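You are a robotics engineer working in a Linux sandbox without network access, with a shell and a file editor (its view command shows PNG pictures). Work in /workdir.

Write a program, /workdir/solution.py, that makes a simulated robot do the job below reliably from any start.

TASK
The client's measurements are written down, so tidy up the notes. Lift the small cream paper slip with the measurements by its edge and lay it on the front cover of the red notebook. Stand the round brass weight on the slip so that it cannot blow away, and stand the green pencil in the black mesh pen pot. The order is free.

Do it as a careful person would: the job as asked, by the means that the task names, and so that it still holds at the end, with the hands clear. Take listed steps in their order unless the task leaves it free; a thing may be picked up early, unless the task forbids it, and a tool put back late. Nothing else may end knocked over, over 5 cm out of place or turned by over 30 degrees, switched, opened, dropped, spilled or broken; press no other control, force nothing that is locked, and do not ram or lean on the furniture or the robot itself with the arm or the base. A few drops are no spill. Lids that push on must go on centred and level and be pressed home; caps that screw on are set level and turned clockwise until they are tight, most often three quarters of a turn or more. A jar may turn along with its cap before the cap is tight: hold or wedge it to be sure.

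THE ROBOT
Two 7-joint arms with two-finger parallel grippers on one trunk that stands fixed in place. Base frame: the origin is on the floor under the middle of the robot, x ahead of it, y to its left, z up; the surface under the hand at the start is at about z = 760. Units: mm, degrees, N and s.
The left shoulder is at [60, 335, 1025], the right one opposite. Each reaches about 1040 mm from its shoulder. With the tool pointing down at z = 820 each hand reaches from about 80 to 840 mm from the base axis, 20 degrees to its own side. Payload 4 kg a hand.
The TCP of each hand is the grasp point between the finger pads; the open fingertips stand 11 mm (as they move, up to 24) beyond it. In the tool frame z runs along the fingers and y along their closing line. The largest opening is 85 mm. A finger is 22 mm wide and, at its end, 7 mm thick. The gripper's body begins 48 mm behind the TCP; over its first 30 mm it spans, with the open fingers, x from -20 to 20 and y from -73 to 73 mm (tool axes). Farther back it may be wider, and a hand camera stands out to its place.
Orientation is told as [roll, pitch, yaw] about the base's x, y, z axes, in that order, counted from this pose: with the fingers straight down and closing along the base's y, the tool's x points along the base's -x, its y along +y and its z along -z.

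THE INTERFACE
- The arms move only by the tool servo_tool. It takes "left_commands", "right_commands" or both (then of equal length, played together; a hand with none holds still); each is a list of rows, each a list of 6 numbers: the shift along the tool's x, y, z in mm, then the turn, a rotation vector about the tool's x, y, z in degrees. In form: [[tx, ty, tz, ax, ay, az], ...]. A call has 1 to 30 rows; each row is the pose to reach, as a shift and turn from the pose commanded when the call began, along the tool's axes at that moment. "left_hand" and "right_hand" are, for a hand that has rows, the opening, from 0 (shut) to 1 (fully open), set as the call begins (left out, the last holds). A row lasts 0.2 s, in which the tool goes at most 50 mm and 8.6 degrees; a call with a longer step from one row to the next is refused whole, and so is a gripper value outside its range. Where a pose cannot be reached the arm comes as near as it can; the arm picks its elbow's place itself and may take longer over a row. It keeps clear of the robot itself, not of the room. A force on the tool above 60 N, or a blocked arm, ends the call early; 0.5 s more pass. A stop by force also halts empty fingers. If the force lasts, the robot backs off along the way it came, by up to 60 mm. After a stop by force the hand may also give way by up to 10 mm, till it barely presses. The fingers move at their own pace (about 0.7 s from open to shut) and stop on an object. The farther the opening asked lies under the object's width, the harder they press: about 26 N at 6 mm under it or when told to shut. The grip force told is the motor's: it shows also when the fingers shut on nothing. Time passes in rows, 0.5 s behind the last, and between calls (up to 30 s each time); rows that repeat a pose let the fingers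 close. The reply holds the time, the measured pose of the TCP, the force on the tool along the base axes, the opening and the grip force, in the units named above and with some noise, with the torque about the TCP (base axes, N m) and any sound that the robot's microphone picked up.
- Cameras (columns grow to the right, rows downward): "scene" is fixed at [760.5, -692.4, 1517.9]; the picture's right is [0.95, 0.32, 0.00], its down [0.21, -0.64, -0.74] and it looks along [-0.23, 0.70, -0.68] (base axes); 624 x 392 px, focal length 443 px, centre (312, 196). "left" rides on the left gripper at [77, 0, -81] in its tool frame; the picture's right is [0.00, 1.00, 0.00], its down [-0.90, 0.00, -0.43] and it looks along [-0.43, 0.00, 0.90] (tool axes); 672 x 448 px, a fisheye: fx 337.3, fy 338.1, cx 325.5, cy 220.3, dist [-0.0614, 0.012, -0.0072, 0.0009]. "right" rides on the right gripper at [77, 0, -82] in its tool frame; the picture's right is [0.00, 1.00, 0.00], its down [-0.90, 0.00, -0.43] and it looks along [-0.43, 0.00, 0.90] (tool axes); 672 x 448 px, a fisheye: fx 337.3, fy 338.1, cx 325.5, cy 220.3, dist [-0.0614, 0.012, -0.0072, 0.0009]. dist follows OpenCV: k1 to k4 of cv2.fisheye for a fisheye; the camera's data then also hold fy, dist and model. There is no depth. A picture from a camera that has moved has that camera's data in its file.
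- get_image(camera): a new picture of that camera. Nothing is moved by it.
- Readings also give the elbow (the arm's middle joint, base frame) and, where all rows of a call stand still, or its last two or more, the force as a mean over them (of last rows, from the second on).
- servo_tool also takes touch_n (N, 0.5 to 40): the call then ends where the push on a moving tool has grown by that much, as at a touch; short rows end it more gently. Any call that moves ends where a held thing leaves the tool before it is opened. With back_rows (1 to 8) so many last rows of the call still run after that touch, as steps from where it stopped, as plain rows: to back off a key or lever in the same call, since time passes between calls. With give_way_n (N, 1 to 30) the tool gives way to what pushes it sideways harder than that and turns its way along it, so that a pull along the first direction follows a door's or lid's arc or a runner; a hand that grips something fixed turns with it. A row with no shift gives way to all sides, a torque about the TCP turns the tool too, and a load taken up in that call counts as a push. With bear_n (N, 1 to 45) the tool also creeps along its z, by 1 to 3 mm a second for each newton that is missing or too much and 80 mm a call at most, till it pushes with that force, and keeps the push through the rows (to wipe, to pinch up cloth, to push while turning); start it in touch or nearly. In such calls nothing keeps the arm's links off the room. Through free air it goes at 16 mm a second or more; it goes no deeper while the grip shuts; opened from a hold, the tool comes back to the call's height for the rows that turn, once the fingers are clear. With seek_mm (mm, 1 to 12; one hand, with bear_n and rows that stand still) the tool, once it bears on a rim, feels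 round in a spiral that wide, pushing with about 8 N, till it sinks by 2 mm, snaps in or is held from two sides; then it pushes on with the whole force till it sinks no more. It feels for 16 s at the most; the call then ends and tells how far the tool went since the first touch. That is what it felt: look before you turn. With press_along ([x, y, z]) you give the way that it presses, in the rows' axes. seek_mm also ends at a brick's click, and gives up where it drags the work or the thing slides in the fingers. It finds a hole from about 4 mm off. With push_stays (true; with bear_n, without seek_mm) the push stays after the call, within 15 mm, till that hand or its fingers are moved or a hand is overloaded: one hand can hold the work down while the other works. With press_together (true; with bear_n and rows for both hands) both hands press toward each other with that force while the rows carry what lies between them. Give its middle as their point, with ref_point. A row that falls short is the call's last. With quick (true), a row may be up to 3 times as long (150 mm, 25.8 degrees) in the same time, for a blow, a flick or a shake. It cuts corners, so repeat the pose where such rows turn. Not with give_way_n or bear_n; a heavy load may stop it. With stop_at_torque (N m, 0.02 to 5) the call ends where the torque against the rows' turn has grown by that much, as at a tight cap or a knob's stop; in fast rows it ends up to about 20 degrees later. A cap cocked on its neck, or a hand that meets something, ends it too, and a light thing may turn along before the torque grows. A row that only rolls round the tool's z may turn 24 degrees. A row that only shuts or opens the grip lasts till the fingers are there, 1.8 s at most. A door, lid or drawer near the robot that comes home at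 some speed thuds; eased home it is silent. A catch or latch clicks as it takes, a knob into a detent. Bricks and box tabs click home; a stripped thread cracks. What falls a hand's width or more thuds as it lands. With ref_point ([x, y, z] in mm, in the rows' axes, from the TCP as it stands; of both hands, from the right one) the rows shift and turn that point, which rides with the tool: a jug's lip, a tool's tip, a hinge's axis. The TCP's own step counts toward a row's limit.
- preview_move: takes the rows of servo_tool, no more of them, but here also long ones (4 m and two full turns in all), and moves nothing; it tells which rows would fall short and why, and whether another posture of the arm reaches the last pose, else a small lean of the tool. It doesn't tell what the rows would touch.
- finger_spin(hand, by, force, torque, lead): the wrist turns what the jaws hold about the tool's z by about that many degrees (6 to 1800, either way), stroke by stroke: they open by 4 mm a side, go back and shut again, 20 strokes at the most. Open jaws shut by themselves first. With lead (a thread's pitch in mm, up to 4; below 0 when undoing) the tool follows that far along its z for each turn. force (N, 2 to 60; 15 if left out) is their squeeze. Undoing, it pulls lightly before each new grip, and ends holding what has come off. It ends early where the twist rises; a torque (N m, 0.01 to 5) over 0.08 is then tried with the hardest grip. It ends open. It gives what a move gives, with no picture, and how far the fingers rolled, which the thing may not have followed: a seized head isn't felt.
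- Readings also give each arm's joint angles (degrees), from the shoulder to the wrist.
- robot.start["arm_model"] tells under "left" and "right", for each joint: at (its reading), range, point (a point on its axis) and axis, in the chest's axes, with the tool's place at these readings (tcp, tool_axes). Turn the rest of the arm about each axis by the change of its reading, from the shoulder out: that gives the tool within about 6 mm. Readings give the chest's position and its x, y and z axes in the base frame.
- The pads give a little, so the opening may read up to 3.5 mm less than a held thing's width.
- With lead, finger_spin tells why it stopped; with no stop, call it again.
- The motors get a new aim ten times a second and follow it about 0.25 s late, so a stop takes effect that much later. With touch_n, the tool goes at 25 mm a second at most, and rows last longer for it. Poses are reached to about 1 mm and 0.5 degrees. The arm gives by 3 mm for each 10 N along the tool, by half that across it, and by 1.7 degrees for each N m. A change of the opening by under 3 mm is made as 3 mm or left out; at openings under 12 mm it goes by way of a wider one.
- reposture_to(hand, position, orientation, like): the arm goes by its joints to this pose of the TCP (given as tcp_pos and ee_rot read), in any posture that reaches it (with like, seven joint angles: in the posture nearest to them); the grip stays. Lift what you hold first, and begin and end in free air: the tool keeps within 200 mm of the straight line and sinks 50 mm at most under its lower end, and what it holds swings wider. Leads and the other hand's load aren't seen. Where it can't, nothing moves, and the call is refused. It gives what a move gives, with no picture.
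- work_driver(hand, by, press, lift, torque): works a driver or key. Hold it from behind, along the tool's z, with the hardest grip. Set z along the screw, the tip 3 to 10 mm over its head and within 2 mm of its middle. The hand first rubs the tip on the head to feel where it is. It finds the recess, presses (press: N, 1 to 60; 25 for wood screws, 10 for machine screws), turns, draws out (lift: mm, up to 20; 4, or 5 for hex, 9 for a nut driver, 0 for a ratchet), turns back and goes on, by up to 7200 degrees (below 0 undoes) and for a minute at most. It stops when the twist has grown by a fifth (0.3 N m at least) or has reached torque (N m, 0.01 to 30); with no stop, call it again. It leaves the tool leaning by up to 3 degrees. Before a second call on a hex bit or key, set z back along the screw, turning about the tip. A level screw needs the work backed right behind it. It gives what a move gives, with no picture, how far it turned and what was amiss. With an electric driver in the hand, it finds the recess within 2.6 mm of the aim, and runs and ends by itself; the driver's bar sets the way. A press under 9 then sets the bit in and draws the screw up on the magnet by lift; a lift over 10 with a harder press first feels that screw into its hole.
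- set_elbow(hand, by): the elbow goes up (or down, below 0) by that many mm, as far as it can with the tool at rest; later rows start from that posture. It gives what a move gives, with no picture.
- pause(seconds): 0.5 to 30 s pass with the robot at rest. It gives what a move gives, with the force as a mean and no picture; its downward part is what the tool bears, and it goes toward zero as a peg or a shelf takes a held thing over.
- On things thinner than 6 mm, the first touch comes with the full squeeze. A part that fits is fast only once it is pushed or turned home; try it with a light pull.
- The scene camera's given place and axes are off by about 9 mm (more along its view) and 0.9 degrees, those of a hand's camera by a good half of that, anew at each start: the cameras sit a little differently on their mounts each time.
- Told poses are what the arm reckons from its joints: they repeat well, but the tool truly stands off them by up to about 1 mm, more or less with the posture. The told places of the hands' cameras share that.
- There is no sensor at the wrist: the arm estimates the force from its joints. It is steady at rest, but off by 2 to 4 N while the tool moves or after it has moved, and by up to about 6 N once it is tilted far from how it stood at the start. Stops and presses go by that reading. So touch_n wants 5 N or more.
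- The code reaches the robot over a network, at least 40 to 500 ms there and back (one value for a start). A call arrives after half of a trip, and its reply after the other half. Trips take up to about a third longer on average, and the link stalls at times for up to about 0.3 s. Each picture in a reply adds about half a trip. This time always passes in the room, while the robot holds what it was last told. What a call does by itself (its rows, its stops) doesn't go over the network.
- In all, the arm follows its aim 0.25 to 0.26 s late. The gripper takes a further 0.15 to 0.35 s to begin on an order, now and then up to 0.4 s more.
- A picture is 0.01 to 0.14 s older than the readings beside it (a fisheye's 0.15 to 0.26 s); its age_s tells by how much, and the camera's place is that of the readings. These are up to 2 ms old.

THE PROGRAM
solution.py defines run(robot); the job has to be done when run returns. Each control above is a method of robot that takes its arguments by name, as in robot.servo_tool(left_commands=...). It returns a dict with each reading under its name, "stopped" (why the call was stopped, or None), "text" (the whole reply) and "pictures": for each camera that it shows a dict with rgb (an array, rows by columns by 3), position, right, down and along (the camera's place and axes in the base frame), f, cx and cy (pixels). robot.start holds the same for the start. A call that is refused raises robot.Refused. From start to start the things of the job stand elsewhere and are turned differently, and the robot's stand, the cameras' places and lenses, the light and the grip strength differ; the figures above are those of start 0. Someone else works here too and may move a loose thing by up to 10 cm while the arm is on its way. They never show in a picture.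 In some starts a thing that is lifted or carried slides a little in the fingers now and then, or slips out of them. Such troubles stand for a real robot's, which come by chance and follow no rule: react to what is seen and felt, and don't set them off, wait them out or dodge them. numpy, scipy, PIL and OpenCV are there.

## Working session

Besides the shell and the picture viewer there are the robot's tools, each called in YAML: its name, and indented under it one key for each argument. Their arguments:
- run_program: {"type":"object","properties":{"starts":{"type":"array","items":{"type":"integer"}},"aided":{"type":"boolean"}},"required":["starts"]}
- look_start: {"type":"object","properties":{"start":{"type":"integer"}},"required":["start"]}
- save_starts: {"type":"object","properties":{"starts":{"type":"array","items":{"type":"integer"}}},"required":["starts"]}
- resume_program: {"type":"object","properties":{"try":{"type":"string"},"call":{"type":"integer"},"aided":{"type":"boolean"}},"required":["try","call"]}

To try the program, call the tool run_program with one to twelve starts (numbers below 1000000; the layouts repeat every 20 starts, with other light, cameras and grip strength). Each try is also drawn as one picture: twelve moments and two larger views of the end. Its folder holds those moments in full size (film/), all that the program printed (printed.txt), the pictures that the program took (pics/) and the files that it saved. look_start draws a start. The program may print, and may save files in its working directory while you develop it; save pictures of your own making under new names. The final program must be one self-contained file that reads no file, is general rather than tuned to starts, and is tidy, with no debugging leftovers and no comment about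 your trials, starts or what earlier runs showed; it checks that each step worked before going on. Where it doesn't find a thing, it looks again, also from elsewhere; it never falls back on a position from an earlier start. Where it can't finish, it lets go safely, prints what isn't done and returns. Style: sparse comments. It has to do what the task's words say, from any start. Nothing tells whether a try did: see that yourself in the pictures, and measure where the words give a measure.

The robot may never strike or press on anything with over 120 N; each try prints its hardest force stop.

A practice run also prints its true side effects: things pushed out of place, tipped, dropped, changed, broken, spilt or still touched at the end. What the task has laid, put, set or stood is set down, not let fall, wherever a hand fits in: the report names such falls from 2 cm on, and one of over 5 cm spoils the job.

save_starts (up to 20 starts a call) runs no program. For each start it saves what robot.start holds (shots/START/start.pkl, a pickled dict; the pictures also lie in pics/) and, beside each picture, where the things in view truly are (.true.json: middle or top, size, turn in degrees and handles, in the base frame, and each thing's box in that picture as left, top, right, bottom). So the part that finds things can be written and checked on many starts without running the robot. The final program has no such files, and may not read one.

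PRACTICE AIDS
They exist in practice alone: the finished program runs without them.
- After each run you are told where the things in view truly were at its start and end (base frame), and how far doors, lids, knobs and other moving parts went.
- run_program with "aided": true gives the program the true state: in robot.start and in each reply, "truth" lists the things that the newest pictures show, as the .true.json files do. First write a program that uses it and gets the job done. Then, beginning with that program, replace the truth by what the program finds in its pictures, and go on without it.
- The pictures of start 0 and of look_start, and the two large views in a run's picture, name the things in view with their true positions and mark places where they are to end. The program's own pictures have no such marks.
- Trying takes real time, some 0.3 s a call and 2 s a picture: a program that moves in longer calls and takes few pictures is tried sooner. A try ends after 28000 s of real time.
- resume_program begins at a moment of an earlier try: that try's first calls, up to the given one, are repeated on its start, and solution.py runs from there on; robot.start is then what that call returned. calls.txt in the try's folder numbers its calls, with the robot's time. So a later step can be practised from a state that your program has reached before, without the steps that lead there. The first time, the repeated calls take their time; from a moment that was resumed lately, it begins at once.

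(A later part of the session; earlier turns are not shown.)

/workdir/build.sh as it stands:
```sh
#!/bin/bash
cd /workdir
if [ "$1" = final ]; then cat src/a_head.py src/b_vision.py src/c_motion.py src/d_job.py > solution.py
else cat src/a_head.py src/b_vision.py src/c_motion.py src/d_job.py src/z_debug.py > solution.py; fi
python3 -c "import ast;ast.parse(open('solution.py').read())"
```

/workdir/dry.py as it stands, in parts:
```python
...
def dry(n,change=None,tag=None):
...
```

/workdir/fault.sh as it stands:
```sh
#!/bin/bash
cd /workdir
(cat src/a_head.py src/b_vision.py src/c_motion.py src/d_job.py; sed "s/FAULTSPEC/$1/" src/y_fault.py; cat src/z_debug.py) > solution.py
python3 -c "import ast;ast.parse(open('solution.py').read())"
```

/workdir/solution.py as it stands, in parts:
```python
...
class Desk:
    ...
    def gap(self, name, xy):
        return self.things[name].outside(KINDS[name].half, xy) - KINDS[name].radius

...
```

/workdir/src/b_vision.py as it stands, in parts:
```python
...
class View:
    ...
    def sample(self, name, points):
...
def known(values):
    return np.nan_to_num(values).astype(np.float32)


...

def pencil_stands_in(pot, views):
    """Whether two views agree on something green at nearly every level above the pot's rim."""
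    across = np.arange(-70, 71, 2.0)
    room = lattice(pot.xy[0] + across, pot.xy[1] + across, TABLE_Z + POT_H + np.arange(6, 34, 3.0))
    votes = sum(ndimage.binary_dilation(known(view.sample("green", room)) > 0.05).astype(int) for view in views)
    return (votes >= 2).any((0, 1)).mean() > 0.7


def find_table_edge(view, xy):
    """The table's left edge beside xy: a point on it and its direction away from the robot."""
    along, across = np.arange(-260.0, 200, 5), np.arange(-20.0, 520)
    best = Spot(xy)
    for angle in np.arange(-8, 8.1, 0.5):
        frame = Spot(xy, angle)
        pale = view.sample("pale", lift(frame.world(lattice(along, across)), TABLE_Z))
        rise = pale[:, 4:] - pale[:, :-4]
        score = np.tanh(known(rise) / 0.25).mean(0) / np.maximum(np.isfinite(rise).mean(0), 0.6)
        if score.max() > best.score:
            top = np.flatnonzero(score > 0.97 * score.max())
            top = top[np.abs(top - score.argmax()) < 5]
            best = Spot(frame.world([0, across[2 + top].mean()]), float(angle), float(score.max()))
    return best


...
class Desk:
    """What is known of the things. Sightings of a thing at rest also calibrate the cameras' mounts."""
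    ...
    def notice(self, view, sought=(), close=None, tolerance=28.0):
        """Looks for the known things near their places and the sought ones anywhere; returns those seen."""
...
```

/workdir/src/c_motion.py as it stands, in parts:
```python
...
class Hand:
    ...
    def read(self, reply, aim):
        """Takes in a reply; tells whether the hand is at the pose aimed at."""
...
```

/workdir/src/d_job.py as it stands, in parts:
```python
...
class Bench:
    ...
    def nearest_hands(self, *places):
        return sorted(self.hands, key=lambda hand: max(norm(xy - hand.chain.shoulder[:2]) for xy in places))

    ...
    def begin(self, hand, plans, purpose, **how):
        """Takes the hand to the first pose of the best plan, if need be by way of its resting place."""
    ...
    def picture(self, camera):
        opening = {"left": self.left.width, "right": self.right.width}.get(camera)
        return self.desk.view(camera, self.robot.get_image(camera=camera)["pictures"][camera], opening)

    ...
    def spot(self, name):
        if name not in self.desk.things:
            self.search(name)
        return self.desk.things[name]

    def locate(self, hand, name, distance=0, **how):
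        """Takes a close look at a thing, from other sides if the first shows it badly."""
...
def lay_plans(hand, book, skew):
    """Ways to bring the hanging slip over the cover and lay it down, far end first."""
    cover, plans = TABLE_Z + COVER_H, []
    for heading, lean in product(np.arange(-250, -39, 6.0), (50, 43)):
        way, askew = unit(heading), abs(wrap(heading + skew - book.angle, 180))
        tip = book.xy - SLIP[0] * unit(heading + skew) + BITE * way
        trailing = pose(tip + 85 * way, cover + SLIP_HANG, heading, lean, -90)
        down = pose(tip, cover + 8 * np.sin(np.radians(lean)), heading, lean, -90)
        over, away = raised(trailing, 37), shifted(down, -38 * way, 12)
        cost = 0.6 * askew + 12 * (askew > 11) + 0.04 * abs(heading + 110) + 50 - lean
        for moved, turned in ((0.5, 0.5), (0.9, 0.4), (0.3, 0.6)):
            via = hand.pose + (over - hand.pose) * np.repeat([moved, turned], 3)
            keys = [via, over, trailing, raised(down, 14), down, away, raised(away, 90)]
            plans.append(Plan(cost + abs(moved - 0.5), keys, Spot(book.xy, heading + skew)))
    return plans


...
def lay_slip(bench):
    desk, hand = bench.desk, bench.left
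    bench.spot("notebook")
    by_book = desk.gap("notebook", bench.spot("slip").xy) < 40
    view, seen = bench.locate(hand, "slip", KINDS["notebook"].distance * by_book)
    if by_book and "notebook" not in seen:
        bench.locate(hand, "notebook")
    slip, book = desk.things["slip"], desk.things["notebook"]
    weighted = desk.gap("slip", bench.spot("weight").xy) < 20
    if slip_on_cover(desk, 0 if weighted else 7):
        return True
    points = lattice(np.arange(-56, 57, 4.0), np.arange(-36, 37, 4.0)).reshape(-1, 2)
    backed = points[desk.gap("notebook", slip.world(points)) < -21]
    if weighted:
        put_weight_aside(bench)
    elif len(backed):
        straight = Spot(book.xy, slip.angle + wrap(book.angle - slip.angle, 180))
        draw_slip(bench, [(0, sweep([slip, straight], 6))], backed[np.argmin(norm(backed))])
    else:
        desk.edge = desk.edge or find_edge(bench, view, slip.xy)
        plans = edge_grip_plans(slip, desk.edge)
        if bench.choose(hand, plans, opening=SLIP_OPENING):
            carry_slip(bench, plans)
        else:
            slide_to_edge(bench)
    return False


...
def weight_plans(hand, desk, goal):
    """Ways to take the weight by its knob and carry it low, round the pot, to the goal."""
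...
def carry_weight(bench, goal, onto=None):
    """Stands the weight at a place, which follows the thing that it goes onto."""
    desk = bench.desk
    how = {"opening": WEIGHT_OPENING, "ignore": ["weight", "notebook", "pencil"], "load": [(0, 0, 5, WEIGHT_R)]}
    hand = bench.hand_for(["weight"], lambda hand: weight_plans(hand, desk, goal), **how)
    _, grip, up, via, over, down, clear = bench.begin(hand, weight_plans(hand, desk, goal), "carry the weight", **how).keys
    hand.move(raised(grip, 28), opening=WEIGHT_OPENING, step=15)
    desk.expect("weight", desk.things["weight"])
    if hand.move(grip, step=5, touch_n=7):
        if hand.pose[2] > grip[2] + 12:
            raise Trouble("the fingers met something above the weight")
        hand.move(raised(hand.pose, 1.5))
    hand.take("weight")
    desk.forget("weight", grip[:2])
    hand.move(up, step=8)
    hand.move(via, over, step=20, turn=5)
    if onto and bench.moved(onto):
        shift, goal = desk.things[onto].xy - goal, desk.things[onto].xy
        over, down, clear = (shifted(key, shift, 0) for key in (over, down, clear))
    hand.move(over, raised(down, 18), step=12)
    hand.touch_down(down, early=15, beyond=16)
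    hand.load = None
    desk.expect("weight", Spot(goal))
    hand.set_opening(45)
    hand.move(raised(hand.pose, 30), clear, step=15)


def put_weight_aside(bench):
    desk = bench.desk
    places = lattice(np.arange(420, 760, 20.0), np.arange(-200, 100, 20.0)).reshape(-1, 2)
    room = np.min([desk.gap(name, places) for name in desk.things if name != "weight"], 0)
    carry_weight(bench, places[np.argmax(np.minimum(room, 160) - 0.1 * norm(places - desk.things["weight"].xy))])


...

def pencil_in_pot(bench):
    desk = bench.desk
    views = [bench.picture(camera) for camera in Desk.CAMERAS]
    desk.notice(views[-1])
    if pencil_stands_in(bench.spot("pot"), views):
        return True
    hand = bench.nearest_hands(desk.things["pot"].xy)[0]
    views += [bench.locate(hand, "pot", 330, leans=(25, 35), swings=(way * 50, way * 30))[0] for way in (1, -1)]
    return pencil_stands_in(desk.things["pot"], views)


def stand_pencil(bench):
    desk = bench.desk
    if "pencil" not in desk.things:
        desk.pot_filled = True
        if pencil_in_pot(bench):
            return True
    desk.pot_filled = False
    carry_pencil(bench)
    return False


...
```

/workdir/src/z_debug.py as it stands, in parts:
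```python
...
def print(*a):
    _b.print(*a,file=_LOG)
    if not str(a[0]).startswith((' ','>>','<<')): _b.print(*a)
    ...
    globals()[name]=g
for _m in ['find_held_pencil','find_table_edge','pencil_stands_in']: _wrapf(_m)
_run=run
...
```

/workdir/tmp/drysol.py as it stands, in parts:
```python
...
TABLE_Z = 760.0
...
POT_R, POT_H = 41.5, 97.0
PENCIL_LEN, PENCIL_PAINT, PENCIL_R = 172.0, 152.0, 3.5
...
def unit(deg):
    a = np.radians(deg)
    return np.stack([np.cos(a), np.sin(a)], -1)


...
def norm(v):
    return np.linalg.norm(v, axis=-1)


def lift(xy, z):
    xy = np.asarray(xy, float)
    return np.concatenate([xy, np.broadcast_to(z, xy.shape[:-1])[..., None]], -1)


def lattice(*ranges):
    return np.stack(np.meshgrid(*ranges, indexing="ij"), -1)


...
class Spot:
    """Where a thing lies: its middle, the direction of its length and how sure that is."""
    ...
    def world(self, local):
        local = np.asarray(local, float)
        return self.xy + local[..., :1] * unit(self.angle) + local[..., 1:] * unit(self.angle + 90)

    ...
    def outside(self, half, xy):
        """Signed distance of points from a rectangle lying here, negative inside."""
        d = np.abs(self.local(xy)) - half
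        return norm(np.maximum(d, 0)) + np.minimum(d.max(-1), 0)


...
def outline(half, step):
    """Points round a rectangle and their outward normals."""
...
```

```bash
cd /workdir && python3 - <<'E'
p='src/b_vision.py'; s=open(p).read()
old=s[s.index('def pencil_stands_in'):s.index('def find_table_edge')]
new='''def shows_pencil_in(view, pot):
    """Whether the picture shows a green line that runs from the pot's floor past its rim."""
    feet = lattice(*[np.arange(-36, 37, 4.0)] * 2).reshape(-1, 2)
    feet = feet[norm(feet) < POT_R - 4, None]
    ways = lift((POT_R - 7) * unit(np.arange(0, 360, 5)) - feet, POT_H)
    lines = np.multiply.outer(np.arange(24, PENCIL_PAINT, 6), ways / norm(ways)[..., None])
    green = view.sample("green", lift(pot.xy + feet, TABLE_Z + 4) + lines)
    return np.percentile(known(green), 30, axis=0).max() > 0.11


'''
open(p,'w').write(s.replace(old,new))
p='src/d_job.py'; s=open(p).read()
old=s[s.index('def pencil_in_pot'):s.index('def stand_pencil')]
new='''def pencil_in_pot(bench):
    """Whether two views agree that the pencil stands in the pot."""
    views = [bench.picture(camera) for camera in Desk.CAMERAS]
    bench.desk.notice(views[-1])
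    votes = sum(shows_pencil_in(view, bench.spot("pot")) for view in views)
    hand = bench.nearest_hands(bench.spot("pot").xy)[0]
    for way in (1, -1):
        if votes < 2:
            view, _ = bench.locate(hand, "pot", 330, leans=(25, 35), swings=(way * 50, way * 30))
            votes += shows_pencil_in(view, bench.spot("pot"))
    return votes >= 2


'''
open(p,'w').write(s.replace(old,new))
E
sed -i "s/'pencil_stands_in'/'shows_pencil_in'/" src/z_debug.py; grep -n "pencil_stands_in" dry.py; cat dry.py | head -120
```

```text
85:    S.pencil_stands_in=lambda *a: True
"""Offline dry run of the planner: vision is replaced by the expected state."""
import sys, pickle, json, time, importlib.util, traceback
import numpy as np
from scipy.spatial.transform import Rotation as R
src=''.join(open(f'src/{f}.py').read() for f in ('a_head','b_vision','c_motion','d_job'))
open('tmp/drysol.py','w').write(src) if __name__=='__main__' and '-n' not in sys.argv else None
sys.path.insert(0,'tmp'); import drysol as S
VERB='-v' in sys.argv
def truth(n):
    T={}
    for c in('scene','left','right'):
        for t in json.load(open(f'shots/{n}/pics/000_{c}.true.json'))['things']: T[t['name']]=t
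    W={}
    s=T['measurement slip']; c=np.array(s['own_corners'])[:,:2]
    W['slip']=S.Spot(np.array(s['centre'][:2]),S.bearing(c[3]-c[0]),1)
    W['notebook']=S.Spot(np.array(T['notebook']['centre'][:2]),T['notebook']['yaw']+90,1)
    W['weight']=S.Spot(np.array(T['pattern weight']['centre'][:2]),0,1)
    W['pot']=S.Spot(np.array(T['pen pot']['centre'][:2]),0,1)
    W['pencil']=S.Spot(np.array(T['pencil']['centre'][:2]),-90,1)
    return W
class Fake:
    class Refused(Exception): pass
    def __init__(s,n):
        s.start=pickle.load(open(f'shots/{n}/start.pkl','rb')); s.t=0; s.calls=0; s.pics=0
        s.ch={h:S.Chain(s.start,h) for h in('left','right')}
        s.q={h:np.array(s.start[h+'_joint angles'],float) for h in s.ch}
        s.w={h:85.2 for h in s.ch}; s.grab=0; s.short=0
    def pose(s,h):
        t,a,_,_=s.ch[h].forward(s.q[h][None]); return t[0]-S.TIP*a[0][:,2],a[0]
    def reply(s,stopped=None):
        o={'stopped':stopped,'t':s.t}; s.calls+=1
        for h in s.ch:
            p,a=s.pose(h); o[h+'_tcp_pos']=p; o[h+'_ee_rot']=R.from_matrix(a@S.DOWN).as_euler('xyz',degrees=True)
            o[h+'_joint angles']=s.q[h]; o[h+'_gripper_width']=s.w[h]; o[h+'_ft_force']=[0,0,0]; o[h+'_finger_force']=0
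        return o
    def goto(s,h,p,a,q=None,it=12):
        ps=S.pose_of(p+S.TIP*a[:,2],a,np.zeros(6))
        lean=np.degrees(np.arccos(np.clip(-a[2,2],-1,1)))
        e=R.from_matrix(a@S.DOWN).as_euler('ZYZ',degrees=True); ps[3:]=[e[0],-e[1],e[2]]
        q,ok=s.ch[h].solve(ps[None],(s.q[h] if q is None else q)[None].copy(),it)
        q[0,6]=np.clip(q[0,6],-175,175); s.q[h]=q[0]; s.short+=not ok[0]
    def servo_tool(s,**k):
        h='left' if 'left_commands' in k else 'right'
        rows=np.array(k[h+'_commands']); assert 1<=len(rows)<=30
        d=np.diff(np.vstack([np.zeros(6),rows]),axis=0)
        rr=R.from_rotvec(np.vstack([np.zeros(3),rows[:,3:]]),degrees=True)
        ang=np.degrees((rr[:-1].inv()*rr[1:]).magnitude())
        if S.norm(d[:,:3]).max()>50 or ang.max()>8.6: raise s.Refused(f'step {S.norm(d[:,:3]).max():.0f} {ang.max():.1f}')
        p,a=s.pose(h)
        if h+'_hand' in k:
            assert 0<=k[h+'_hand']<=1
            s.w[h]=max(k[h+'_hand']*85,s.grab); s.grab=0
        stopped=None
        if k.get('touch_n')==5 and s.touch is not None: rows=rows*s.touch; stopped='touch'
        for r in rows: s.goto(h,p+a@r[:3],a@R.from_rotvec(r[3:],degrees=True).as_matrix())
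        s.t+=0.2*len(rows)+0.8
        if VERB: print(f'   servo {h} {len(rows)}',s.pose(h)[0].round(),s.q[h].round())
        return s.reply(stopped)
    touch=None
    def reposture_to(s,hand,position,orientation,like):
        s.goto(hand,np.array(position),R.from_euler('xyz',orientation,degrees=True).as_matrix()@S.DOWN,np.array(like)); s.t+=5
        if VERB: print('   repos',hand,s.pose(hand)[0].round(),s.q[hand].round())
        return s.reply()
    def pause(s,seconds): s.t+=seconds; return s.reply()
    def get_image(s,camera): s.pics+=1; return {'pictures':s.start['pictures']}
def dry(n,change=None,tag=None):
    W=truth(n); f=Fake(n); edge=W['slip'].xy[1]+116
    if change: change(W)
    S.Desk.view=lambda self,c,p,o: c
    def notice(self,view,sought=(),close=None,tolerance=0):
        seen=[k for k in W if W[k] is not None and (k in sought or k in self.things)]
        for k in seen: self.things[k]=S.Spot(W[k].xy.copy(),W[k].angle,1)
        return seen
    S.Desk.notice=notice
    if not hasattr(S,'_exp'): S._exp=S.Desk.expect; S._forget=S.Desk.forget; S._take=S.Hand.take; S._td=S.Hand.touch_down; S._choose=S.Bench.choose
    def expect(self,name,spot): S._exp(self,name,spot); W[name]=spot
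    S.Desk.expect=expect
    def forget(self,name,near): S._forget(self,name,near); W[name]=None
    S.Desk.forget=forget
    def take(self,name,*a): f.grab={'slip':1.6,'weight':20,'pencil':7}[name]; S._take(self,name,*a)
    S.Hand.take=take
    S.Hand.touch_down=lambda self,e,**k: self.move(e,step=3)
    S.find_table_edge=lambda v,xy: S.Spot(np.array([xy[0],edge]),0,1)
    S.find_held_pencil=lambda *a: a[3]
    S.pencil_stands_in=lambda *a: True
    log=[]
    def ch(self,hand,plans,**k):
        t=time.process_time(); p=S._choose(self,hand,plans,**k); who=sys._getframe(1).f_code.co_name
        if who=='begin': who=sys._getframe(2).f_code.co_name
        if VERB: print(f' choose {who} {hand.name} n={len(plans)} {time.process_time()-t:.1f}s',p and (round(p.cost,1),np.round(p.keys[0]).tolist(),np.round(p.keys[-1]).tolist()))
        if who in('carry_weight','carry_pencil','lay_slip'): return p
        if who not in('look','park') or p is None or p.cost>30: log.append(f"{who}{'' if hand.name=='left' else '/R'}:{p and round(p.cost)}")
        return p
    S.Bench.choose=ch
    t=time.process_time()
    try: S.run(f)
    except Exception: traceback.print_exc()
    print(f'== {tag or n} t={f.t:.0f} calls={f.calls} pics={f.pics} short={f.short} cpu={time.process_time()-t:.0f}',' '.join(log),flush=True)
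if __name__=='__main__':
    import warnings; warnings.simplefilter('ignore')
    for a in sys.argv[1:]:
        if a[0]!='-': dry(int(a))
```

```bash
cd /workdir && sed -i 's/S.pencil_stands_in=/S.shows_pencil_in=/' dry.py && OMP_NUM_THREADS=1 python3 dry.py 0 | tail -1 && cat > dry_rand.py <<'E'
import sys,numpy as np,warnings,io,contextlib; warnings.simplefilter('ignore')
from multiprocessing import Pool
import dry; S=dry.S
def go(a):
    name,i=a; rng=np.random.default_rng(i); n=i%20; info=[]
    def change(W):
        edge=W['slip'].xy[1]+116; K=S.KINDS; old=W[name]
        for _ in range(200):
            d=S.unit(rng.uniform(0,360))*rng.uniform(60,100); sp=S.Spot(old.xy+d,old.angle+rng.uniform(-15,15),1)
            pts=sp.world(S.outline(np.array(K[name].half)+.1,8)[0])
            g=min((W[k].outside(K[k].half,pts).min()-K[k].radius-K[name].radius) for k in W if k!=name)
            g=min([g]+[sp.outside(K[name].half,W[k].xy)-K[k].radius-K[name].radius for k in W if k!=name])
            if g>6 and pts[:,1].max()+K[name].radius<edge and pts[:,0].min()>W['pencil'].xy[0]-215: W[name]=sp; info.append((sp.xy.round().tolist(),round(g))); return
    b=io.StringIO()
    with contextlib.redirect_stdout(b): dry.dry(n,change,f'{name}{i}')
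    o=b.getvalue()
    return (o.split('\n')[-2][:150]+str(info)+' '+' | '.join(sorted(set(o.split('\n')[:-2]))), 'trouble' in o or 'not done' in o or 'Trace' in o)
if __name__=='__main__':
    name=sys.argv[1]; a,b=map(int,sys.argv[2:4])
    with Pool(2) as p: R=p.map(go,[(name,i) for i in range(a,b)],1)
    print(name,'bad',sum(r[1] for r in R),'of',len(R))
    for r in R:
        if r[1]: print(r[0][:420])
E
export OMP_NUM_THREADS=1; time python3 dry_rand.py weight 0 140
```

```text
== 0 t=178 calls=68 pics=22 short=0 cpu=4 draw_slip:23 carry_slip:5 carry_slip:7 hand_for/R:7 hand_for/R:9
weight bad 0 of 140
real	5m1.499s
user	9m48.440s
sys	0m6.403s
```

```bash
cd /workdir && export OMP_NUM_THREADS=1; time (for k in pencil pot notebook slip; do python3 dry_rand.py $k 200 240; done)
```

```text
pencil bad 0 of 40
pot bad 0 of 40
notebook bad 0 of 40
slip bad 0 of 40
real	5m15.301s
user	9m59.526s
sys	0m15.022s
```

```bash
cd /workdir && ./build.sh final && awk 'length>120{print FILENAME": "FNR": "length}' solution.py; python3 -m pyflakes solution.py 2>&1 | head; python3 -m pycodestyle --max-line-length=120 solution.py 2>&1 | head; grep -n -B3 -A3 "^# -----" solution.py; python3 - <<'E'
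import ast,re,collections
s=open('/workdir/solution.py').read()
names=collections.Counter(re.findall(r'[A-Za-z_][A-Za-z_0-9]*',s))
t=ast.parse(s); defs=set()
for n in ast.walk(t):
    if isinstance(n,(ast.FunctionDef,ast.ClassDef)): defs.add(n.name)
    if isinstance(n,ast.Name) and isinstance(n.ctx,ast.Store): defs.add(n.id)
    if isinstance(n,ast.Attribute) and isinstance(n.ctx,ast.Store): defs.add(n.attr)
    if isinstance(n,ast.alias): defs.add(n.asname or n.name)
print([d for d in defs if names[d]<2])
for f in ast.walk(t):
    if isinstance(f,ast.FunctionDef):
        st={n.id for n in ast.walk(f) if isinstance(n,ast.Name) and isinstance(n.ctx,ast.Store)}|{a.arg for a in f.args.args}
        ld={n.id for n in ast.walk(f) if isinstance(n,ast.Name) and isinstance(n.ctx,ast.Load)}
        if st-ld-{'_','self'}: print(f.name,st-ld-{'_','self'})
E
```

```text
solution.py: 1175: 123
python3.13: No module named pyflakes
python3.13: No module named pycodestyle
92-    return np.vstack(points), np.vstack(normals)
93-
94-
95:# ---------------------------------------------------------------- seeing
96-
97-WHITE = np.log(255 + 12)
98-
--
487-            self.things[name] = Spot(xy[index], self.things[name].angle, self.things[name].score)
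488-
489-
490:# ---------------------------------------------------------------- moving
491-# A pose is the point of the shut fingertips, the heading that the fingers lean toward,
492-# their lean from straight down, and the spin about their own line.
493-
--
752-            self.move(goal)
753-
754-
755:# ---------------------------------------------------------------- planning and looking
756-
757-class Bench:
758-    """The two hands over the desk: chooses their ways, takes the looks and recovers from trouble."""
--
956-        return any(self.attempt(step, self) for _ in range(tries))
957-
958-
959:# ---------------------------------------------------------------- the slip
960-
961-PRESS_N = 6.0
962-OVERHANG, BITE = 45.0, 24.0  # how much of the slip lies past the table's edge, and between the fingers
--
1139-    return False
1140-
1141-
1142:# ---------------------------------------------------------------- the weight
1143-
1144-KNOB_Z, FINGERTIP_Z = 28.0, 16.0  # above what the weight stands on
1145-CARRY_HEIGHT = 36.0
--
1217-    return False
1218-
1219-
1220:# ---------------------------------------------------------------- the pencil
1221-
1222-PENCIL_GRIP = 128.0  # from its foot, the end that it will stand on
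1223-GRIP_SLANT, PENCIL_LEAN = 42.0, 7.0
--
1325-    return False
1326-
1327-
1328:# ---------------------------------------------------------------- the job
1329-
1330-def run(robot):
1331-    bench = Bench(robot)
[]
```

```bash
cd /workdir && python3 - <<'E'
p='src/d_job.py'; s=open(p).read()
s=s.replace('''    _, grip, up, via, over, down, clear = bench.begin(hand, weight_plans(hand, desk, goal), "carry the weight", **how).keys
''','''    plan = bench.begin(hand, weight_plans(hand, desk, goal), "carry the weight", **how)
    _, grip, up, via, over, down, clear = plan.keys
''')
s=s.replace('''        for moved, turned in ((0.5, 0.5), (0.9, 0.4), (0.3, 0.6)):
            via = hand.pose + (over - hand.pose) * np.repeat([moved, turned], 3)''','''        for gone, turned in ((0.5, 0.5), (0.9, 0.4), (0.3, 0.6)):
            via = hand.pose + (over - hand.pose) * np.repeat([gone, turned], 3)''').replace("abs(moved - 0.5)","abs(gone - 0.5)")
open(p,'w').write(s)
E
./fault.sh "('pencil', 0.02, 1.0)"
```

```text
(no output)
```

run_program:
  starts: [50,52,53,54,55,56]
  aided: true

```text
start 50: the program ran to its end; ended at 267 s after 129 calls; force stops 0; side effects: none; picture: runs/020_start50/film.png
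truly, at the start (base frame, mm): measurement slip middle [755.0, 86.0, 760.0], its own corners [[690.0, 23.0, 760.0], [793.0, 3.0, 760.0], [821.0, 148.0, 760.0], [718.0, 168.0, 760.0]], 100% lying open; notebook middle [590.0, 82.0, 766.0], turned 152.0 degrees; pattern weight middle [737.0, -212.0, 777.0], turned 116.0 degrees; pencil middle [450.0, -171.0, 763.0], turned -90.0 degrees; pen pot middle [575.0, -287.0, 809.0], turned 156.0 degrees
truly, at the end (base frame, mm): measurement slip middle [588.0, 83.0, 773.0], its own corners [[508.0, 41.0, 773.0], [601.0, -7.0, 773.0], [669.0, 125.0, 773.0], [576.0, 173.0, 773.0]], 100% lying open; notebook middle [590.0, 82.0, 766.0], turned 152.0 degrees; pattern weight middle [588.0, 81.0, 790.0], turned 113.0 degrees; pencil middle [595.0, -310.0, 849.0], turned -38.0 degrees; pen pot middle [575.0, -287.0, 809.0], turned 156.0 degrees
trouble: the fingers missed the weight
FAULT dropped pencil at [ 505. -213. 1000.  -81.    2.    0.]
trouble: the pencil slipped out of the fingers
done

start 52: the program ran to its end; ended at 226 s after 121 calls; force stops 0; side effects: none; picture: runs/020_start52/film.png
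truly, at the start (base frame, mm): measurement slip middle [750.0, 140.0, 760.0], its own corners [[685.0, 76.0, 760.0], [789.0, 58.0, 760.0], [815.0, 204.0, 760.0], [711.0, 222.0, 760.0]], 100% lying open; notebook middle [460.0, 110.0, 766.0], turned -57.0 degrees; pattern weight middle [648.0, 113.0, 777.0], turned -117.0 degrees; pencil middle [450.0, -121.0, 763.0], turned -90.0 degrees; pen pot middle [656.0, -245.0, 809.0], turned -179.0 degrees
truly, at the end (base frame, mm): measurement slip middle [462.0, 107.0, 773.0], its own corners [[372.0, 95.0, 773.0], [444.0, 18.0, 773.0], [551.0, 120.0, 773.0], [480.0, 196.0, 773.0]], 100% lying open; notebook middle [460.0, 110.0, 766.0], turned -57.0 degrees; pattern weight middle [463.0, 107.0, 790.0], turned -118.0 degrees; pencil middle [677.0, -222.0, 849.0], turned 44.0 degrees; pen pot middle [656.0, -245.0, 809.0], turned -179.0 degrees
FAULT dropped pencil at [ 519. -193.  999.  -46.    1.    0.]
trouble: the pencil slipped out of the fingers
done

start 53: the program ran to its end; ended at 303 s after 145 calls; force stops 0; side effects: none; picture: runs/020_start53/film.png
truly, at the start (base frame, mm): measurement slip middle [700.0, 190.0, 760.0], its own corners [[635.0, 126.0, 760.0], [739.0, 108.0, 760.0], [765.0, 254.0, 760.0], [661.0, 272.0, 760.0]], 100% lying open; notebook middle [356.0, 136.0, 766.0], turned -5.0 degrees; pattern weight middle [578.0, 178.0, 777.0], turned 2.0 degrees; pencil middle [400.0, -71.0, 763.0], turned -90.0 degrees; pen pot middle [593.0, -136.0, 809.0], turned 106.0 degrees
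truly, at the end (base frame, mm): measurement slip middle [360.0, 138.0, 773.0], its own corners [[305.0, 66.0, 773.0], [409.0, 61.0, 773.0], [416.0, 209.0, 773.0], [311.0, 214.0, 773.0]], 100% lying open; notebook middle [356.0, 136.0, 766.0], turned -5.0 degrees; pattern weight middle [361.0, 137.0, 790.0], turned -2.0 degrees; pencil middle [623.0, -131.0, 849.0], turned 1.0 degrees; pen pot middle [593.0, -136.0, 809.0], turned 106.0 degrees
trouble: the fingers missed the weight
trouble: the weight slipped out of the fingers
trouble: the weight slipped out of the fingers
FAULT dropped pencil at [ 408. -115.  915.  -83.  -37.    0.]
trouble: the pencil slipped out of the fingers
done

start 54: the program ran to its end; ended at 241 s after 126 calls; force stops 0; side effects: none; picture: runs/020_start54/film.png
truly, at the start (base frame, mm): measurement slip middle [700.0, 90.0, 760.0], its own corners [[635.0, 26.0, 760.0], [739.0, 8.0, 760.0], [765.0, 154.0, 760.0], [661.0, 172.0, 760.0]], 100% lying open; notebook middle [294.0, 17.0, 766.0], turned -94.0 degrees; pattern weight middle [653.0, -73.0, 777.0], turned -168.0 degrees; pencil middle [400.0, -171.0, 763.0], turned -90.0 degrees; pen pot middle [602.0, -269.0, 809.0], turned 172.0 degrees
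truly, at the end (base frame, mm): measurement slip middle [294.0, 12.0, 773.0], its own corners [[224.0, 70.0, 773.0], [216.0, -34.0, 773.0], [364.0, -46.0, 774.0], [372.0, 59.0, 774.0]], 100% lying open; notebook middle [294.0, 17.0, 766.0], turned -94.0 degrees; pattern weight middle [294.0, 13.0, 790.0], turned -172.0 degrees; pencil middle [613.0, -298.0, 849.0], turned -74.0 degrees; pen pot middle [602.0, -269.0, 809.0], turned 172.0 degrees
trouble: the weight slipped out of the fingers
FAULT dropped pencil at [ 440. -208.  951.  -86.  -24.    0.]
trouble: the pencil slipped out of the fingers
done

start 55: the program ran to its end; ended at 257 s after 127 calls; force stops 0; side effects: none; picture: runs/020_start55/film.png
truly, at the start (base frame, mm): measurement slip middle [700.0, 140.0, 760.0], its own corners [[635.0, 76.0, 760.0], [739.0, 58.0, 760.0], [765.0, 204.0, 760.0], [661.0, 222.0, 760.0]], 100% lying open; notebook middle [336.0, 96.0, 766.0], turned 59.0 degrees; pattern weight middle [755.0, -35.0, 777.0], turned 72.0 degrees; pencil middle [400.0, -121.0, 763.0], turned -90.0 degrees; pen pot middle [761.0, -236.0, 809.0], turned -66.0 degrees
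truly, at the end (base frame, mm): measurement slip middle [337.0, 98.0, 773.0], its own corners [[301.0, 181.0, 773.0], [247.0, 91.0, 773.0], [374.0, 15.0, 774.0], [428.0, 105.0, 774.0]], 100% lying open; notebook middle [336.0, 96.0, 766.0], turned 59.0 degrees; pattern weight middle [338.0, 100.0, 790.0], turned 71.0 degrees; pencil middle [790.0, -222.0, 849.0], turned 32.0 degrees; pen pot middle [761.0, -236.0, 809.0], turned -66.0 degrees
FAULT dropped pencil at [ 612. -189. 1008.  -44.   17.    0.]
trouble: the pencil slipped out of the fingers
done

start 56: the program ran to its end; ended at 266 s after 127 calls; force stops 0; side effects: none; picture: runs/020_start56/film.png
truly, at the start (base frame, mm): measurement slip middle [700.0, 140.0, 760.0], its own corners [[635.0, 76.0, 760.0], [739.0, 58.0, 760.0], [765.0, 204.0, 760.0], [661.0, 222.0, 760.0]], 100% lying open; notebook middle [307.0, 100.0, 766.0], turned 34.0 degrees; pattern weight middle [581.0, 71.0, 777.0], turned 90.0 degrees; pencil middle [400.0, -121.0, 763.0], turned -90.0 degrees; pen pot middle [634.0, -184.0, 809.0], turned 107.0 degrees
truly, at the end (base frame, mm): measurement slip middle [309.0, 102.0, 773.0], its own corners [[307.0, 12.0, 773.0], [394.0, 71.0, 773.0], [311.0, 193.0, 773.0], [224.0, 134.0, 773.0]], 100% lying open; notebook middle [307.0, 100.0, 766.0], turned 34.0 degrees; pattern weight middle [311.0, 102.0, 790.0], turned 90.0 degrees; pencil middle [663.0, -191.0, 848.0], turned -22.0 degrees; pen pot middle [634.0, -184.0, 809.0], turned 107.0 degrees
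FAULT dropped pencil at [ 423. -163.  934.  -77.  -30.    0.]
trouble: the pencil slipped out of the fingers
done
```

```bash
cd /workdir && grep -l "put_weight_aside" runs/*/log.txt; python3 - <<'E'
p='src/d_job.py'; s=open(p).read()
s=s.replace('''    slip, book = desk.things["slip"], desk.things["notebook"]
    weighted = desk.gap("slip", bench.spot("weight").xy) < 20
''','''    weight, slip, book = bench.spot("weight"), desk.things["slip"], desk.things["notebook"]
    weighted = desk.gap("slip", weight.xy) < 20
''').replace('''    if weighted:
        put_weight_aside(bench)''','''    if weighted or desk.gap("notebook", weight.xy) < 15:
        put_weight_aside(bench)''')
open(p,'w').write(s)
E
./build.sh; cat >> solution.py <<'E'

_lay = lay_slip
_done = []
def lay_slip(bench):
    if not _done:
        _done.append(1)
        k = int(bench.robot.start['pictures']['scene']['position'][0] * 10) % 2
        print('FAULT weight onto', 'slip' if k else 'notebook')
        carry_weight(bench, bench.desk.things['slip' if k else 'notebook'].xy + [10, -10])
    return _lay(bench)
E
```

```text
(no output)
```

run_program:
  starts: [57,58,59,22]
  aided: true

```text
start 57: the program ran to its end; ended at 267 s after 122 calls; force stops 0; side effects: none; picture: runs/021_start57/film.png
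truly, at the start (base frame, mm): measurement slip middle [700.0, 140.0, 760.0], its own corners [[635.0, 76.0, 760.0], [739.0, 58.0, 760.0], [765.0, 204.0, 760.0], [661.0, 222.0, 760.0]], 100% lying open; notebook middle [370.0, 204.0, 766.0], turned 90.0 degrees; pattern weight middle [763.0, -83.0, 777.0], turned 132.0 degrees; pencil middle [400.0, -121.0, 763.0], turned -90.0 degrees; pen pot middle [595.0, -201.0, 809.0], turned -18.0 degrees
truly, at the end (base frame, mm): measurement slip middle [371.0, 206.0, 773.0], its own corners [[291.0, 248.0, 773.0], [305.0, 144.0, 773.0], [452.0, 164.0, 774.0], [437.0, 268.0, 774.0]], 100% lying open; notebook middle [370.0, 204.0, 766.0], turned 90.0 degrees; pattern weight middle [373.0, 207.0, 790.0], turned 132.0 degrees; pencil middle [625.0, -210.0, 849.0], turned -10.0 degrees; pen pot middle [595.0, -201.0, 809.0], turned -18.0 degrees
FAULT weight onto notebook
done

start 58: the program ran to its end; ended at 274 s after 132 calls; force stops 0; side effects: none; picture: runs/021_start58/film.png
truly, at the start (base frame, mm): measurement slip middle [750.0, 140.0, 760.0], its own corners [[685.0, 76.0, 760.0], [789.0, 58.0, 760.0], [815.0, 204.0, 760.0], [711.0, 222.0, 760.0]], 100% lying open; notebook middle [427.0, 69.0, 766.0], turned -99.0 degrees; pattern weight middle [800.0, -97.0, 777.0], turned 129.0 degrees; pencil middle [450.0, -121.0, 763.0], turned -90.0 degrees; pen pot middle [792.0, -243.0, 809.0], turned 92.0 degrees
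truly, at the end (base frame, mm): measurement slip middle [426.0, 64.0, 773.0], its own corners [[361.0, 128.0, 773.0], [345.0, 24.0, 773.0], [491.0, 1.0, 773.0], [507.0, 105.0, 773.0]], 100% lying open; notebook middle [427.0, 69.0, 766.0], turned -99.0 degrees; pattern weight middle [426.0, 64.0, 790.0], turned 127.0 degrees; pencil middle [818.0, -259.0, 849.0], turned -27.0 degrees; pen pot middle [792.0, -243.0, 809.0], turned 92.0 degrees
FAULT weight onto slip
done

start 59: the program ran to its end; ended at 314 s after 140 calls; force stops 0; side effects: none; picture: runs/021_start59/film.png
truly, at the start (base frame, mm): measurement slip middle [750.0, 190.0, 760.0], its own corners [[685.0, 126.0, 760.0], [789.0, 108.0, 760.0], [815.0, 254.0, 760.0], [711.0, 272.0, 760.0]], 100% lying open; notebook middle [441.0, 167.0, 766.0], turned 103.0 degrees; pattern weight middle [653.0, 205.0, 777.0], turned 5.0 degrees; pencil middle [450.0, -71.0, 763.0], turned -90.0 degrees; pen pot middle [812.0, -168.0, 809.0], turned 150.0 degrees
truly, at the end (base frame, mm): measurement slip middle [439.0, 171.0, 773.0], its own corners [[355.0, 206.0, 773.0], [378.0, 104.0, 773.0], [523.0, 136.0, 773.0], [500.0, 238.0, 773.0]], 100% lying open; notebook middle [441.0, 167.0, 766.0], turned 103.0 degrees; pattern weight middle [440.0, 171.0, 790.0], turned 8.0 degrees; pencil middle [839.0, -184.0, 849.0], turned -30.0 degrees; pen pot middle [812.0, -168.0, 809.0], turned 150.0 degrees
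FAULT weight onto slip
trouble: the weight slipped out of the fingers
trouble: the weight slipped out of the fingers
done

start 22: the program ran to its end; ended at 287 s after 122 calls; force stops 0; side effects: none; picture: runs/021_start22/film.png
truly, at the start (base frame, mm): measurement slip middle [700.0, 140.0, 760.0], its own corners [[635.0, 76.0, 760.0], [739.0, 58.0, 760.0], [765.0, 204.0, 760.0], [661.0, 222.0, 760.0]], 100% lying open; notebook middle [326.0, 158.0, 766.0], turned 33.0 degrees; pattern weight middle [506.0, -111.0, 777.0], turned 150.0 degrees; pencil middle [400.0, -121.0, 763.0], turned -90.0 degrees; pen pot middle [605.0, -202.0, 809.0], turned -4.0 degrees
truly, at the end (base frame, mm): measurement slip middle [328.0, 156.0, 773.0], its own corners [[332.0, 247.0, 773.0], [244.0, 190.0, 773.0], [324.0, 65.0, 773.0], [412.0, 123.0, 774.0]], 100% lying open; notebook middle [326.0, 158.0, 766.0], turned 33.0 degrees; pattern weight middle [330.0, 156.0, 790.0], turned 150.0 degrees; pencil middle [619.0, -230.0, 849.0], turned -58.0 degrees; pen pot middle [605.0, -202.0, 809.0], turned -4.0 degrees
FAULT weight onto notebook
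done
```

```bash
cd /workdir && ./build.sh final && cp solution.py tmp/final_candidate.py && wc -l solution.py && awk 'length>120' solution.py; grep -n "truth\|open(\|FAULT\|import " solution.py; grep -n "#" solution.py | cut -c1-150
```

```text
1347 solution.py
6:from dataclasses import dataclass
7:from itertools import product
8:from operator import itemgetter
10:import cv2
11:import numpy as np
12:from scipy import ndimage
13:from scipy.optimize import least_squares
14:from scipy.spatial.transform import Rotation
16:# Millimetres and degrees; rectangles are given as half length and half width.
95:# ---------------------------------------------------------------- seeing
332:        spans = norm(np.gradient(rays / norm(rays)[..., None], axis=1))  # lines count by their length in the picture
370:    level: float  # height of the outline that is fitted
371:    sure: float  # score that counts in any view
372:    distance: float  # of a close look
373:    half: tuple  # footprint: a rectangle widened by a radius
490:# ---------------------------------------------------------------- moving
491:# A pose is the point of the shut fingertips, the heading that the fingers lean toward,
492:# their lean from straight down, and the spin about their own line.
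497:SIGHT = np.array([-0.13, 0.0, 0.99])  # through the middle of the picture's part that the fingers leave free
755:# ---------------------------------------------------------------- planning and looking
959:# ---------------------------------------------------------------- the slip
962:OVERHANG, BITE = 45.0, 24.0  # how much of the slip lies past the table's edge, and between the fingers
963:SLIP_HANG = 118.0  # how far it hangs below the fingertips
1142:# ---------------------------------------------------------------- the weight
1144:KNOB_Z, FINGERTIP_Z = 28.0, 16.0  # above what the weight stands on
1146:PROPPED = 7.0  # how much higher the knob is when the weight leans on the notebook's edge
1221:# ---------------------------------------------------------------- the pencil
1223:PENCIL_GRIP = 128.0  # from its foot, the end that it will stand on
1225:PENCIL_PIVOT = np.array([-3.0, 0.0, 3.3])  # where it passes the fingertips, in the tool's axes
1226:PENCIL_LINE = np.insert(unit(GRIP_SLANT), 1, 0)  # from there toward its foot
1329:# ---------------------------------------------------------------- the job
```

run_program:
  starts: [160,161,162,163,164,165,166,167,168,169]

```text
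start 160: the program ran to its end; ended at 211 s after 103 calls; force stops 0; side effects: none; picture: runs/022_start160/film.png
truly, at the start (base frame, mm): measurement slip middle [750.0, 140.0, 760.0], its own corners [[685.0, 76.0, 760.0], [789.0, 58.0, 760.0], [815.0, 204.0, 760.0], [711.0, 222.0, 760.0]], 100% lying open; notebook middle [324.0, 103.0, 766.0], turned 180.0 degrees; pattern weight middle [711.0, -27.0, 777.0], turned -44.0 degrees; pencil middle [450.0, -121.0, 763.0], turned -90.0 degrees; pen pot middle [773.0, -263.0, 809.0], turned 95.0 degrees
truly, at the end (base frame, mm): measurement slip middle [320.0, 103.0, 773.0], its own corners [[255.0, 40.0, 773.0], [358.0, 20.0, 773.0], [386.0, 165.0, 773.0], [283.0, 185.0, 773.0]], 100% lying open; notebook middle [324.0, 103.0, 766.0], turned -180.0 degrees; pattern weight middle [319.0, 104.0, 790.0], turned -41.0 degrees; pencil middle [804.0, -262.0, 849.0], turned -1.0 degrees; pen pot middle [773.0, -263.0, 809.0], turned 95.0 degrees
trouble: the fingers missed the weight
done

start 161: the program ran to its end; ended at 208 s after 102 calls; force stops 0; side effects: none; picture: runs/022_start161/film.png
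truly, at the start (base frame, mm): measurement slip middle [700.0, 90.0, 760.0], its own corners [[635.0, 26.0, 760.0], [739.0, 8.0, 760.0], [765.0, 154.0, 760.0], [661.0, 172.0, 760.0]], 100% lying open; notebook middle [420.0, 89.0, 766.0], turned 2.0 degrees; pattern weight middle [715.0, -78.0, 777.0], turned 61.0 degrees; pencil middle [400.0, -171.0, 763.0], turned -90.0 degrees; pen pot middle [577.0, -317.0, 809.0], turned 176.0 degrees
truly, at the end (base frame, mm): measurement slip middle [425.0, 90.0, 773.0], its own corners [[375.0, 14.0, 773.0], [480.0, 18.0, 773.0], [475.0, 166.0, 773.0], [370.0, 162.0, 773.0]], 100% lying open; notebook middle [420.0, 89.0, 766.0], turned 2.0 degrees; pattern weight middle [424.0, 93.0, 790.0], turned 60.0 degrees; pencil middle [603.0, -334.0, 849.0], turned -28.0 degrees; pen pot middle [577.0, -317.0, 809.0], turned 176.0 degrees
trouble: the fingers missed the weight
done

start 162: the program ran to its end; ended at 213 s after 100 calls; force stops 0; side effects: none; picture: runs/022_start162/film.png
truly, at the start (base frame, mm): measurement slip middle [700.0, 140.0, 760.0], its own corners [[635.0, 76.0, 760.0], [739.0, 58.0, 760.0], [765.0, 204.0, 760.0], [661.0, 222.0, 760.0]], 100% lying open; notebook middle [326.0, 158.0, 766.0], turned 33.0 degrees; pattern weight middle [506.0, -111.0, 777.0], turned 150.0 degrees; pencil middle [400.0, -121.0, 763.0], turned -90.0 degrees; pen pot middle [605.0, -202.0, 809.0], turned -4.0 degrees
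truly, at the end (base frame, mm): measurement slip middle [328.0, 157.0, 774.0], its own corners [[334.0, 248.0, 773.0], [244.0, 192.0, 773.0], [323.0, 66.0, 774.0], [412.0, 122.0, 779.0]], 100% lying open; notebook middle [326.0, 158.0, 766.0], turned 33.0 degrees; pattern weight middle [328.0, 159.0, 790.0], turned 149.0 degrees; pencil middle [622.0, -228.0, 850.0], turned -91.0 degrees; pen pot middle [605.0, -202.0, 809.0], turned -4.0 degrees
trouble: the fingers missed the weight
done

start 163: the program ran to its end; ended at 214 s after 103 calls; force stops 0; side effects: none; picture: runs/022_start163/film.png
truly, at the start (base frame, mm): measurement slip middle [750.0, 90.0, 760.0], its own corners [[685.0, 26.0, 760.0], [789.0, 8.0, 760.0], [815.0, 154.0, 760.0], [711.0, 172.0, 760.0]], 100% lying open; notebook middle [569.0, 41.0, 766.0], turned 11.0 degrees; pattern weight middle [721.0, -186.0, 777.0], turned 137.0 degrees; pencil middle [450.0, -171.0, 763.0], turned -90.0 degrees; pen pot middle [606.0, -308.0, 809.0], turned 119.0 degrees
truly, at the end (base frame, mm): measurement slip middle [570.0, 42.0, 773.0], its own corners [[537.0, -42.0, 773.0], [639.0, -17.0, 773.0], [604.0, 126.0, 773.0], [502.0, 102.0, 773.0]], 100% lying open; notebook middle [569.0, 41.0, 766.0], turned 11.0 degrees; pattern weight middle [571.0, 44.0, 790.0], turned 137.0 degrees; pencil middle [621.0, -334.0, 848.0], turned -55.0 degrees; pen pot middle [606.0, -308.0, 809.0], turned 119.0 degrees
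trouble: the fingers missed the weight
done

start 164: the program ran to its end; ended at 203 s after 94 calls; force stops 0; side effects: none; picture: runs/022_start164/film.png
truly, at the start (base frame, mm): measurement slip middle [700.0, 140.0, 760.0], its own corners [[635.0, 76.0, 760.0], [739.0, 58.0, 760.0], [765.0, 204.0, 760.0], [661.0, 222.0, 760.0]], 100% lying open; notebook middle [525.0, 98.0, 766.0], turned 156.0 degrees; pattern weight middle [752.0, -63.0, 777.0], turned 75.0 degrees; pencil middle [400.0, -121.0, 763.0], turned -90.0 degrees; pen pot middle [618.0, -224.0, 809.0], turned 137.0 degrees
truly, at the end (base frame, mm): measurement slip middle [522.0, 99.0, 773.0], its own corners [[445.0, 50.0, 773.0], [543.0, 11.0, 773.0], [598.0, 148.0, 773.0], [501.0, 187.0, 773.0]], 100% lying open; notebook middle [525.0, 98.0, 766.0], turned 156.0 degrees; pattern weight middle [522.0, 99.0, 790.0], turned 74.0 degrees; pencil middle [641.0, -245.0, 849.0], turned -77.0 degrees; pen pot middle [618.0, -224.0, 809.0], turned 137.0 degrees
done

start 165: the program ran to its end; ended at 197 s after 90 calls; force stops 0; side effects: none; picture: runs/022_start165/film.png
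truly, at the start (base frame, mm): measurement slip middle [750.0, 140.0, 760.0], its own corners [[685.0, 76.0, 760.0], [789.0, 58.0, 760.0], [815.0, 204.0, 760.0], [711.0, 222.0, 760.0]], 100% lying open; notebook middle [402.0, 133.0, 766.0], turned -44.0 degrees; pattern weight middle [634.0, 47.0, 777.0], turned 166.0 degrees; pencil middle [450.0, -121.0, 763.0], turned -90.0 degrees; pen pot middle [673.0, -227.0, 809.0], turned -100.0 degrees
truly, at the end (base frame, mm): measurement slip middle [404.0, 131.0, 773.0], its own corners [[314.0, 118.0, 773.0], [386.0, 42.0, 773.0], [494.0, 144.0, 773.0], [421.0, 220.0, 773.0]], 100% lying open; notebook middle [402.0, 133.0, 766.0], turned -44.0 degrees; pattern weight middle [406.0, 130.0, 790.0], turned 166.0 degrees; pencil middle [700.0, -242.0, 849.0], turned -64.0 degrees; pen pot middle [674.0, -227.0, 809.0], turned -100.0 degrees
done

start 166: the program ran to its end; ended at 218 s after 102 calls; force stops 0; side effects: none; picture: runs/022_start166/film.png
truly, at the start (base frame, mm): measurement slip middle [750.0, 190.0, 760.0], its own corners [[685.0, 126.0, 760.0], [789.0, 108.0, 760.0], [815.0, 254.0, 760.0], [711.0, 272.0, 760.0]], 100% lying open; notebook middle [500.0, 180.0, 766.0], turned 122.0 degrees; pattern weight middle [739.0, 15.0, 777.0], turned -12.0 degrees; pencil middle [450.0, -71.0, 763.0], turned -90.0 degrees; pen pot middle [652.0, -146.0, 809.0], turned -102.0 degrees
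truly, at the end (base frame, mm): measurement slip middle [498.0, 184.0, 773.0], its own corners [[408.0, 189.0, 773.0], [464.0, 100.0, 773.0], [589.0, 179.0, 773.0], [533.0, 268.0, 773.0]], 100% lying open; notebook middle [500.0, 180.0, 766.0], turned 122.0 degrees; pattern weight middle [497.0, 186.0, 790.0], turned -10.0 degrees; pencil middle [676.0, -166.0, 849.0], turned -26.0 degrees; pen pot middle [652.0, -146.0, 809.0], turned -102.0 degrees
done

start 167: the program ran to its end; ended at 204 s after 92 calls; force stops 0; side effects: none; picture: runs/022_start167/film.png
truly, at the start (base frame, mm): measurement slip middle [700.0, 190.0, 760.0], its own corners [[635.0, 126.0, 760.0], [739.0, 108.0, 760.0], [765.0, 254.0, 760.0], [661.0, 272.0, 760.0]], 100% lying open; notebook middle [304.0, 153.0, 766.0], turned 14.0 degrees; pattern weight middle [506.0, 13.0, 777.0], turned -13.0 degrees; pencil middle [400.0, -71.0, 763.0], turned -90.0 degrees; pen pot middle [508.0, -146.0, 809.0], turned -131.0 degrees
truly, at the end (base frame, mm): measurement slip middle [306.0, 157.0, 773.0], its own corners [[330.0, 244.0, 773.0], [231.0, 209.0, 773.0], [281.0, 69.0, 773.0], [380.0, 105.0, 773.0]], 100% lying open; notebook middle [304.0, 153.0, 767.0], turned 14.0 degrees; pattern weight middle [306.0, 157.0, 790.0], turned -16.0 degrees; pencil middle [509.0, -116.0, 849.0], turned 89.0 degrees; pen pot middle [508.0, -146.0, 809.0], turned -131.0 degrees
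done

start 168: the program ran to its end; ended at 201 s after 99 calls; force stops 0; side effects: none; picture: runs/022_start168/film.png
truly, at the start (base frame, mm): measurement slip middle [700.0, 140.0, 760.0], its own corners [[635.0, 76.0, 760.0], [739.0, 58.0, 760.0], [765.0, 204.0, 760.0], [661.0, 222.0, 760.0]], 100% lying open; notebook middle [379.0, 141.0, 766.0], turned -17.0 degrees; pattern weight middle [647.0, 6.0, 777.0], turned -141.0 degrees; pencil middle [400.0, -121.0, 763.0], turned -90.0 degrees; pen pot middle [521.0, -203.0, 809.0], turned 160.0 degrees
truly, at the end (base frame, mm): measurement slip middle [380.0, 140.0, 773.0], its own corners [[310.0, 83.0, 773.0], [411.0, 54.0, 773.0], [451.0, 197.0, 773.0], [350.0, 225.0, 773.0]], 100% lying open; notebook middle [379.0, 141.0, 766.0], turned -17.0 degrees; pattern weight middle [382.0, 138.0, 790.0], turned -140.0 degrees; pencil middle [548.0, -218.0, 849.0], turned -34.0 degrees; pen pot middle [521.0, -203.0, 809.0], turned 160.0 degrees
trouble: the fingers missed the weight
done

start 169: the program ran to its end; ended at 232 s after 101 calls; force stops 0; side effects: none; picture: runs/022_start169/film.png
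truly, at the start (base frame, mm): measurement slip middle [700.0, 90.0, 760.0], its own corners [[635.0, 26.0, 760.0], [739.0, 8.0, 760.0], [765.0, 154.0, 760.0], [661.0, 172.0, 760.0]], 100% lying open; notebook middle [330.0, 98.0, 766.0], turned 11.0 degrees; pattern weight middle [687.0, -59.0, 777.0], turned -59.0 degrees; pencil middle [400.0, -171.0, 763.0], turned -90.0 degrees; pen pot middle [665.0, -272.0, 809.0], turned 170.0 degrees
truly, at the end (base frame, mm): measurement slip middle [333.0, 100.0, 773.0], its own corners [[291.0, 20.0, 773.0], [395.0, 34.0, 773.0], [375.0, 181.0, 773.0], [271.0, 166.0, 773.0]], 100% lying open; notebook middle [330.0, 98.0, 766.0], turned 11.0 degrees; pattern weight middle [331.0, 100.0, 790.0], turned -52.0 degrees; pencil middle [694.0, -281.0, 849.0], turned -17.0 degrees; pen pot middle [665.0, -272.0, 809.0], turned 170.0 degrees
done
```

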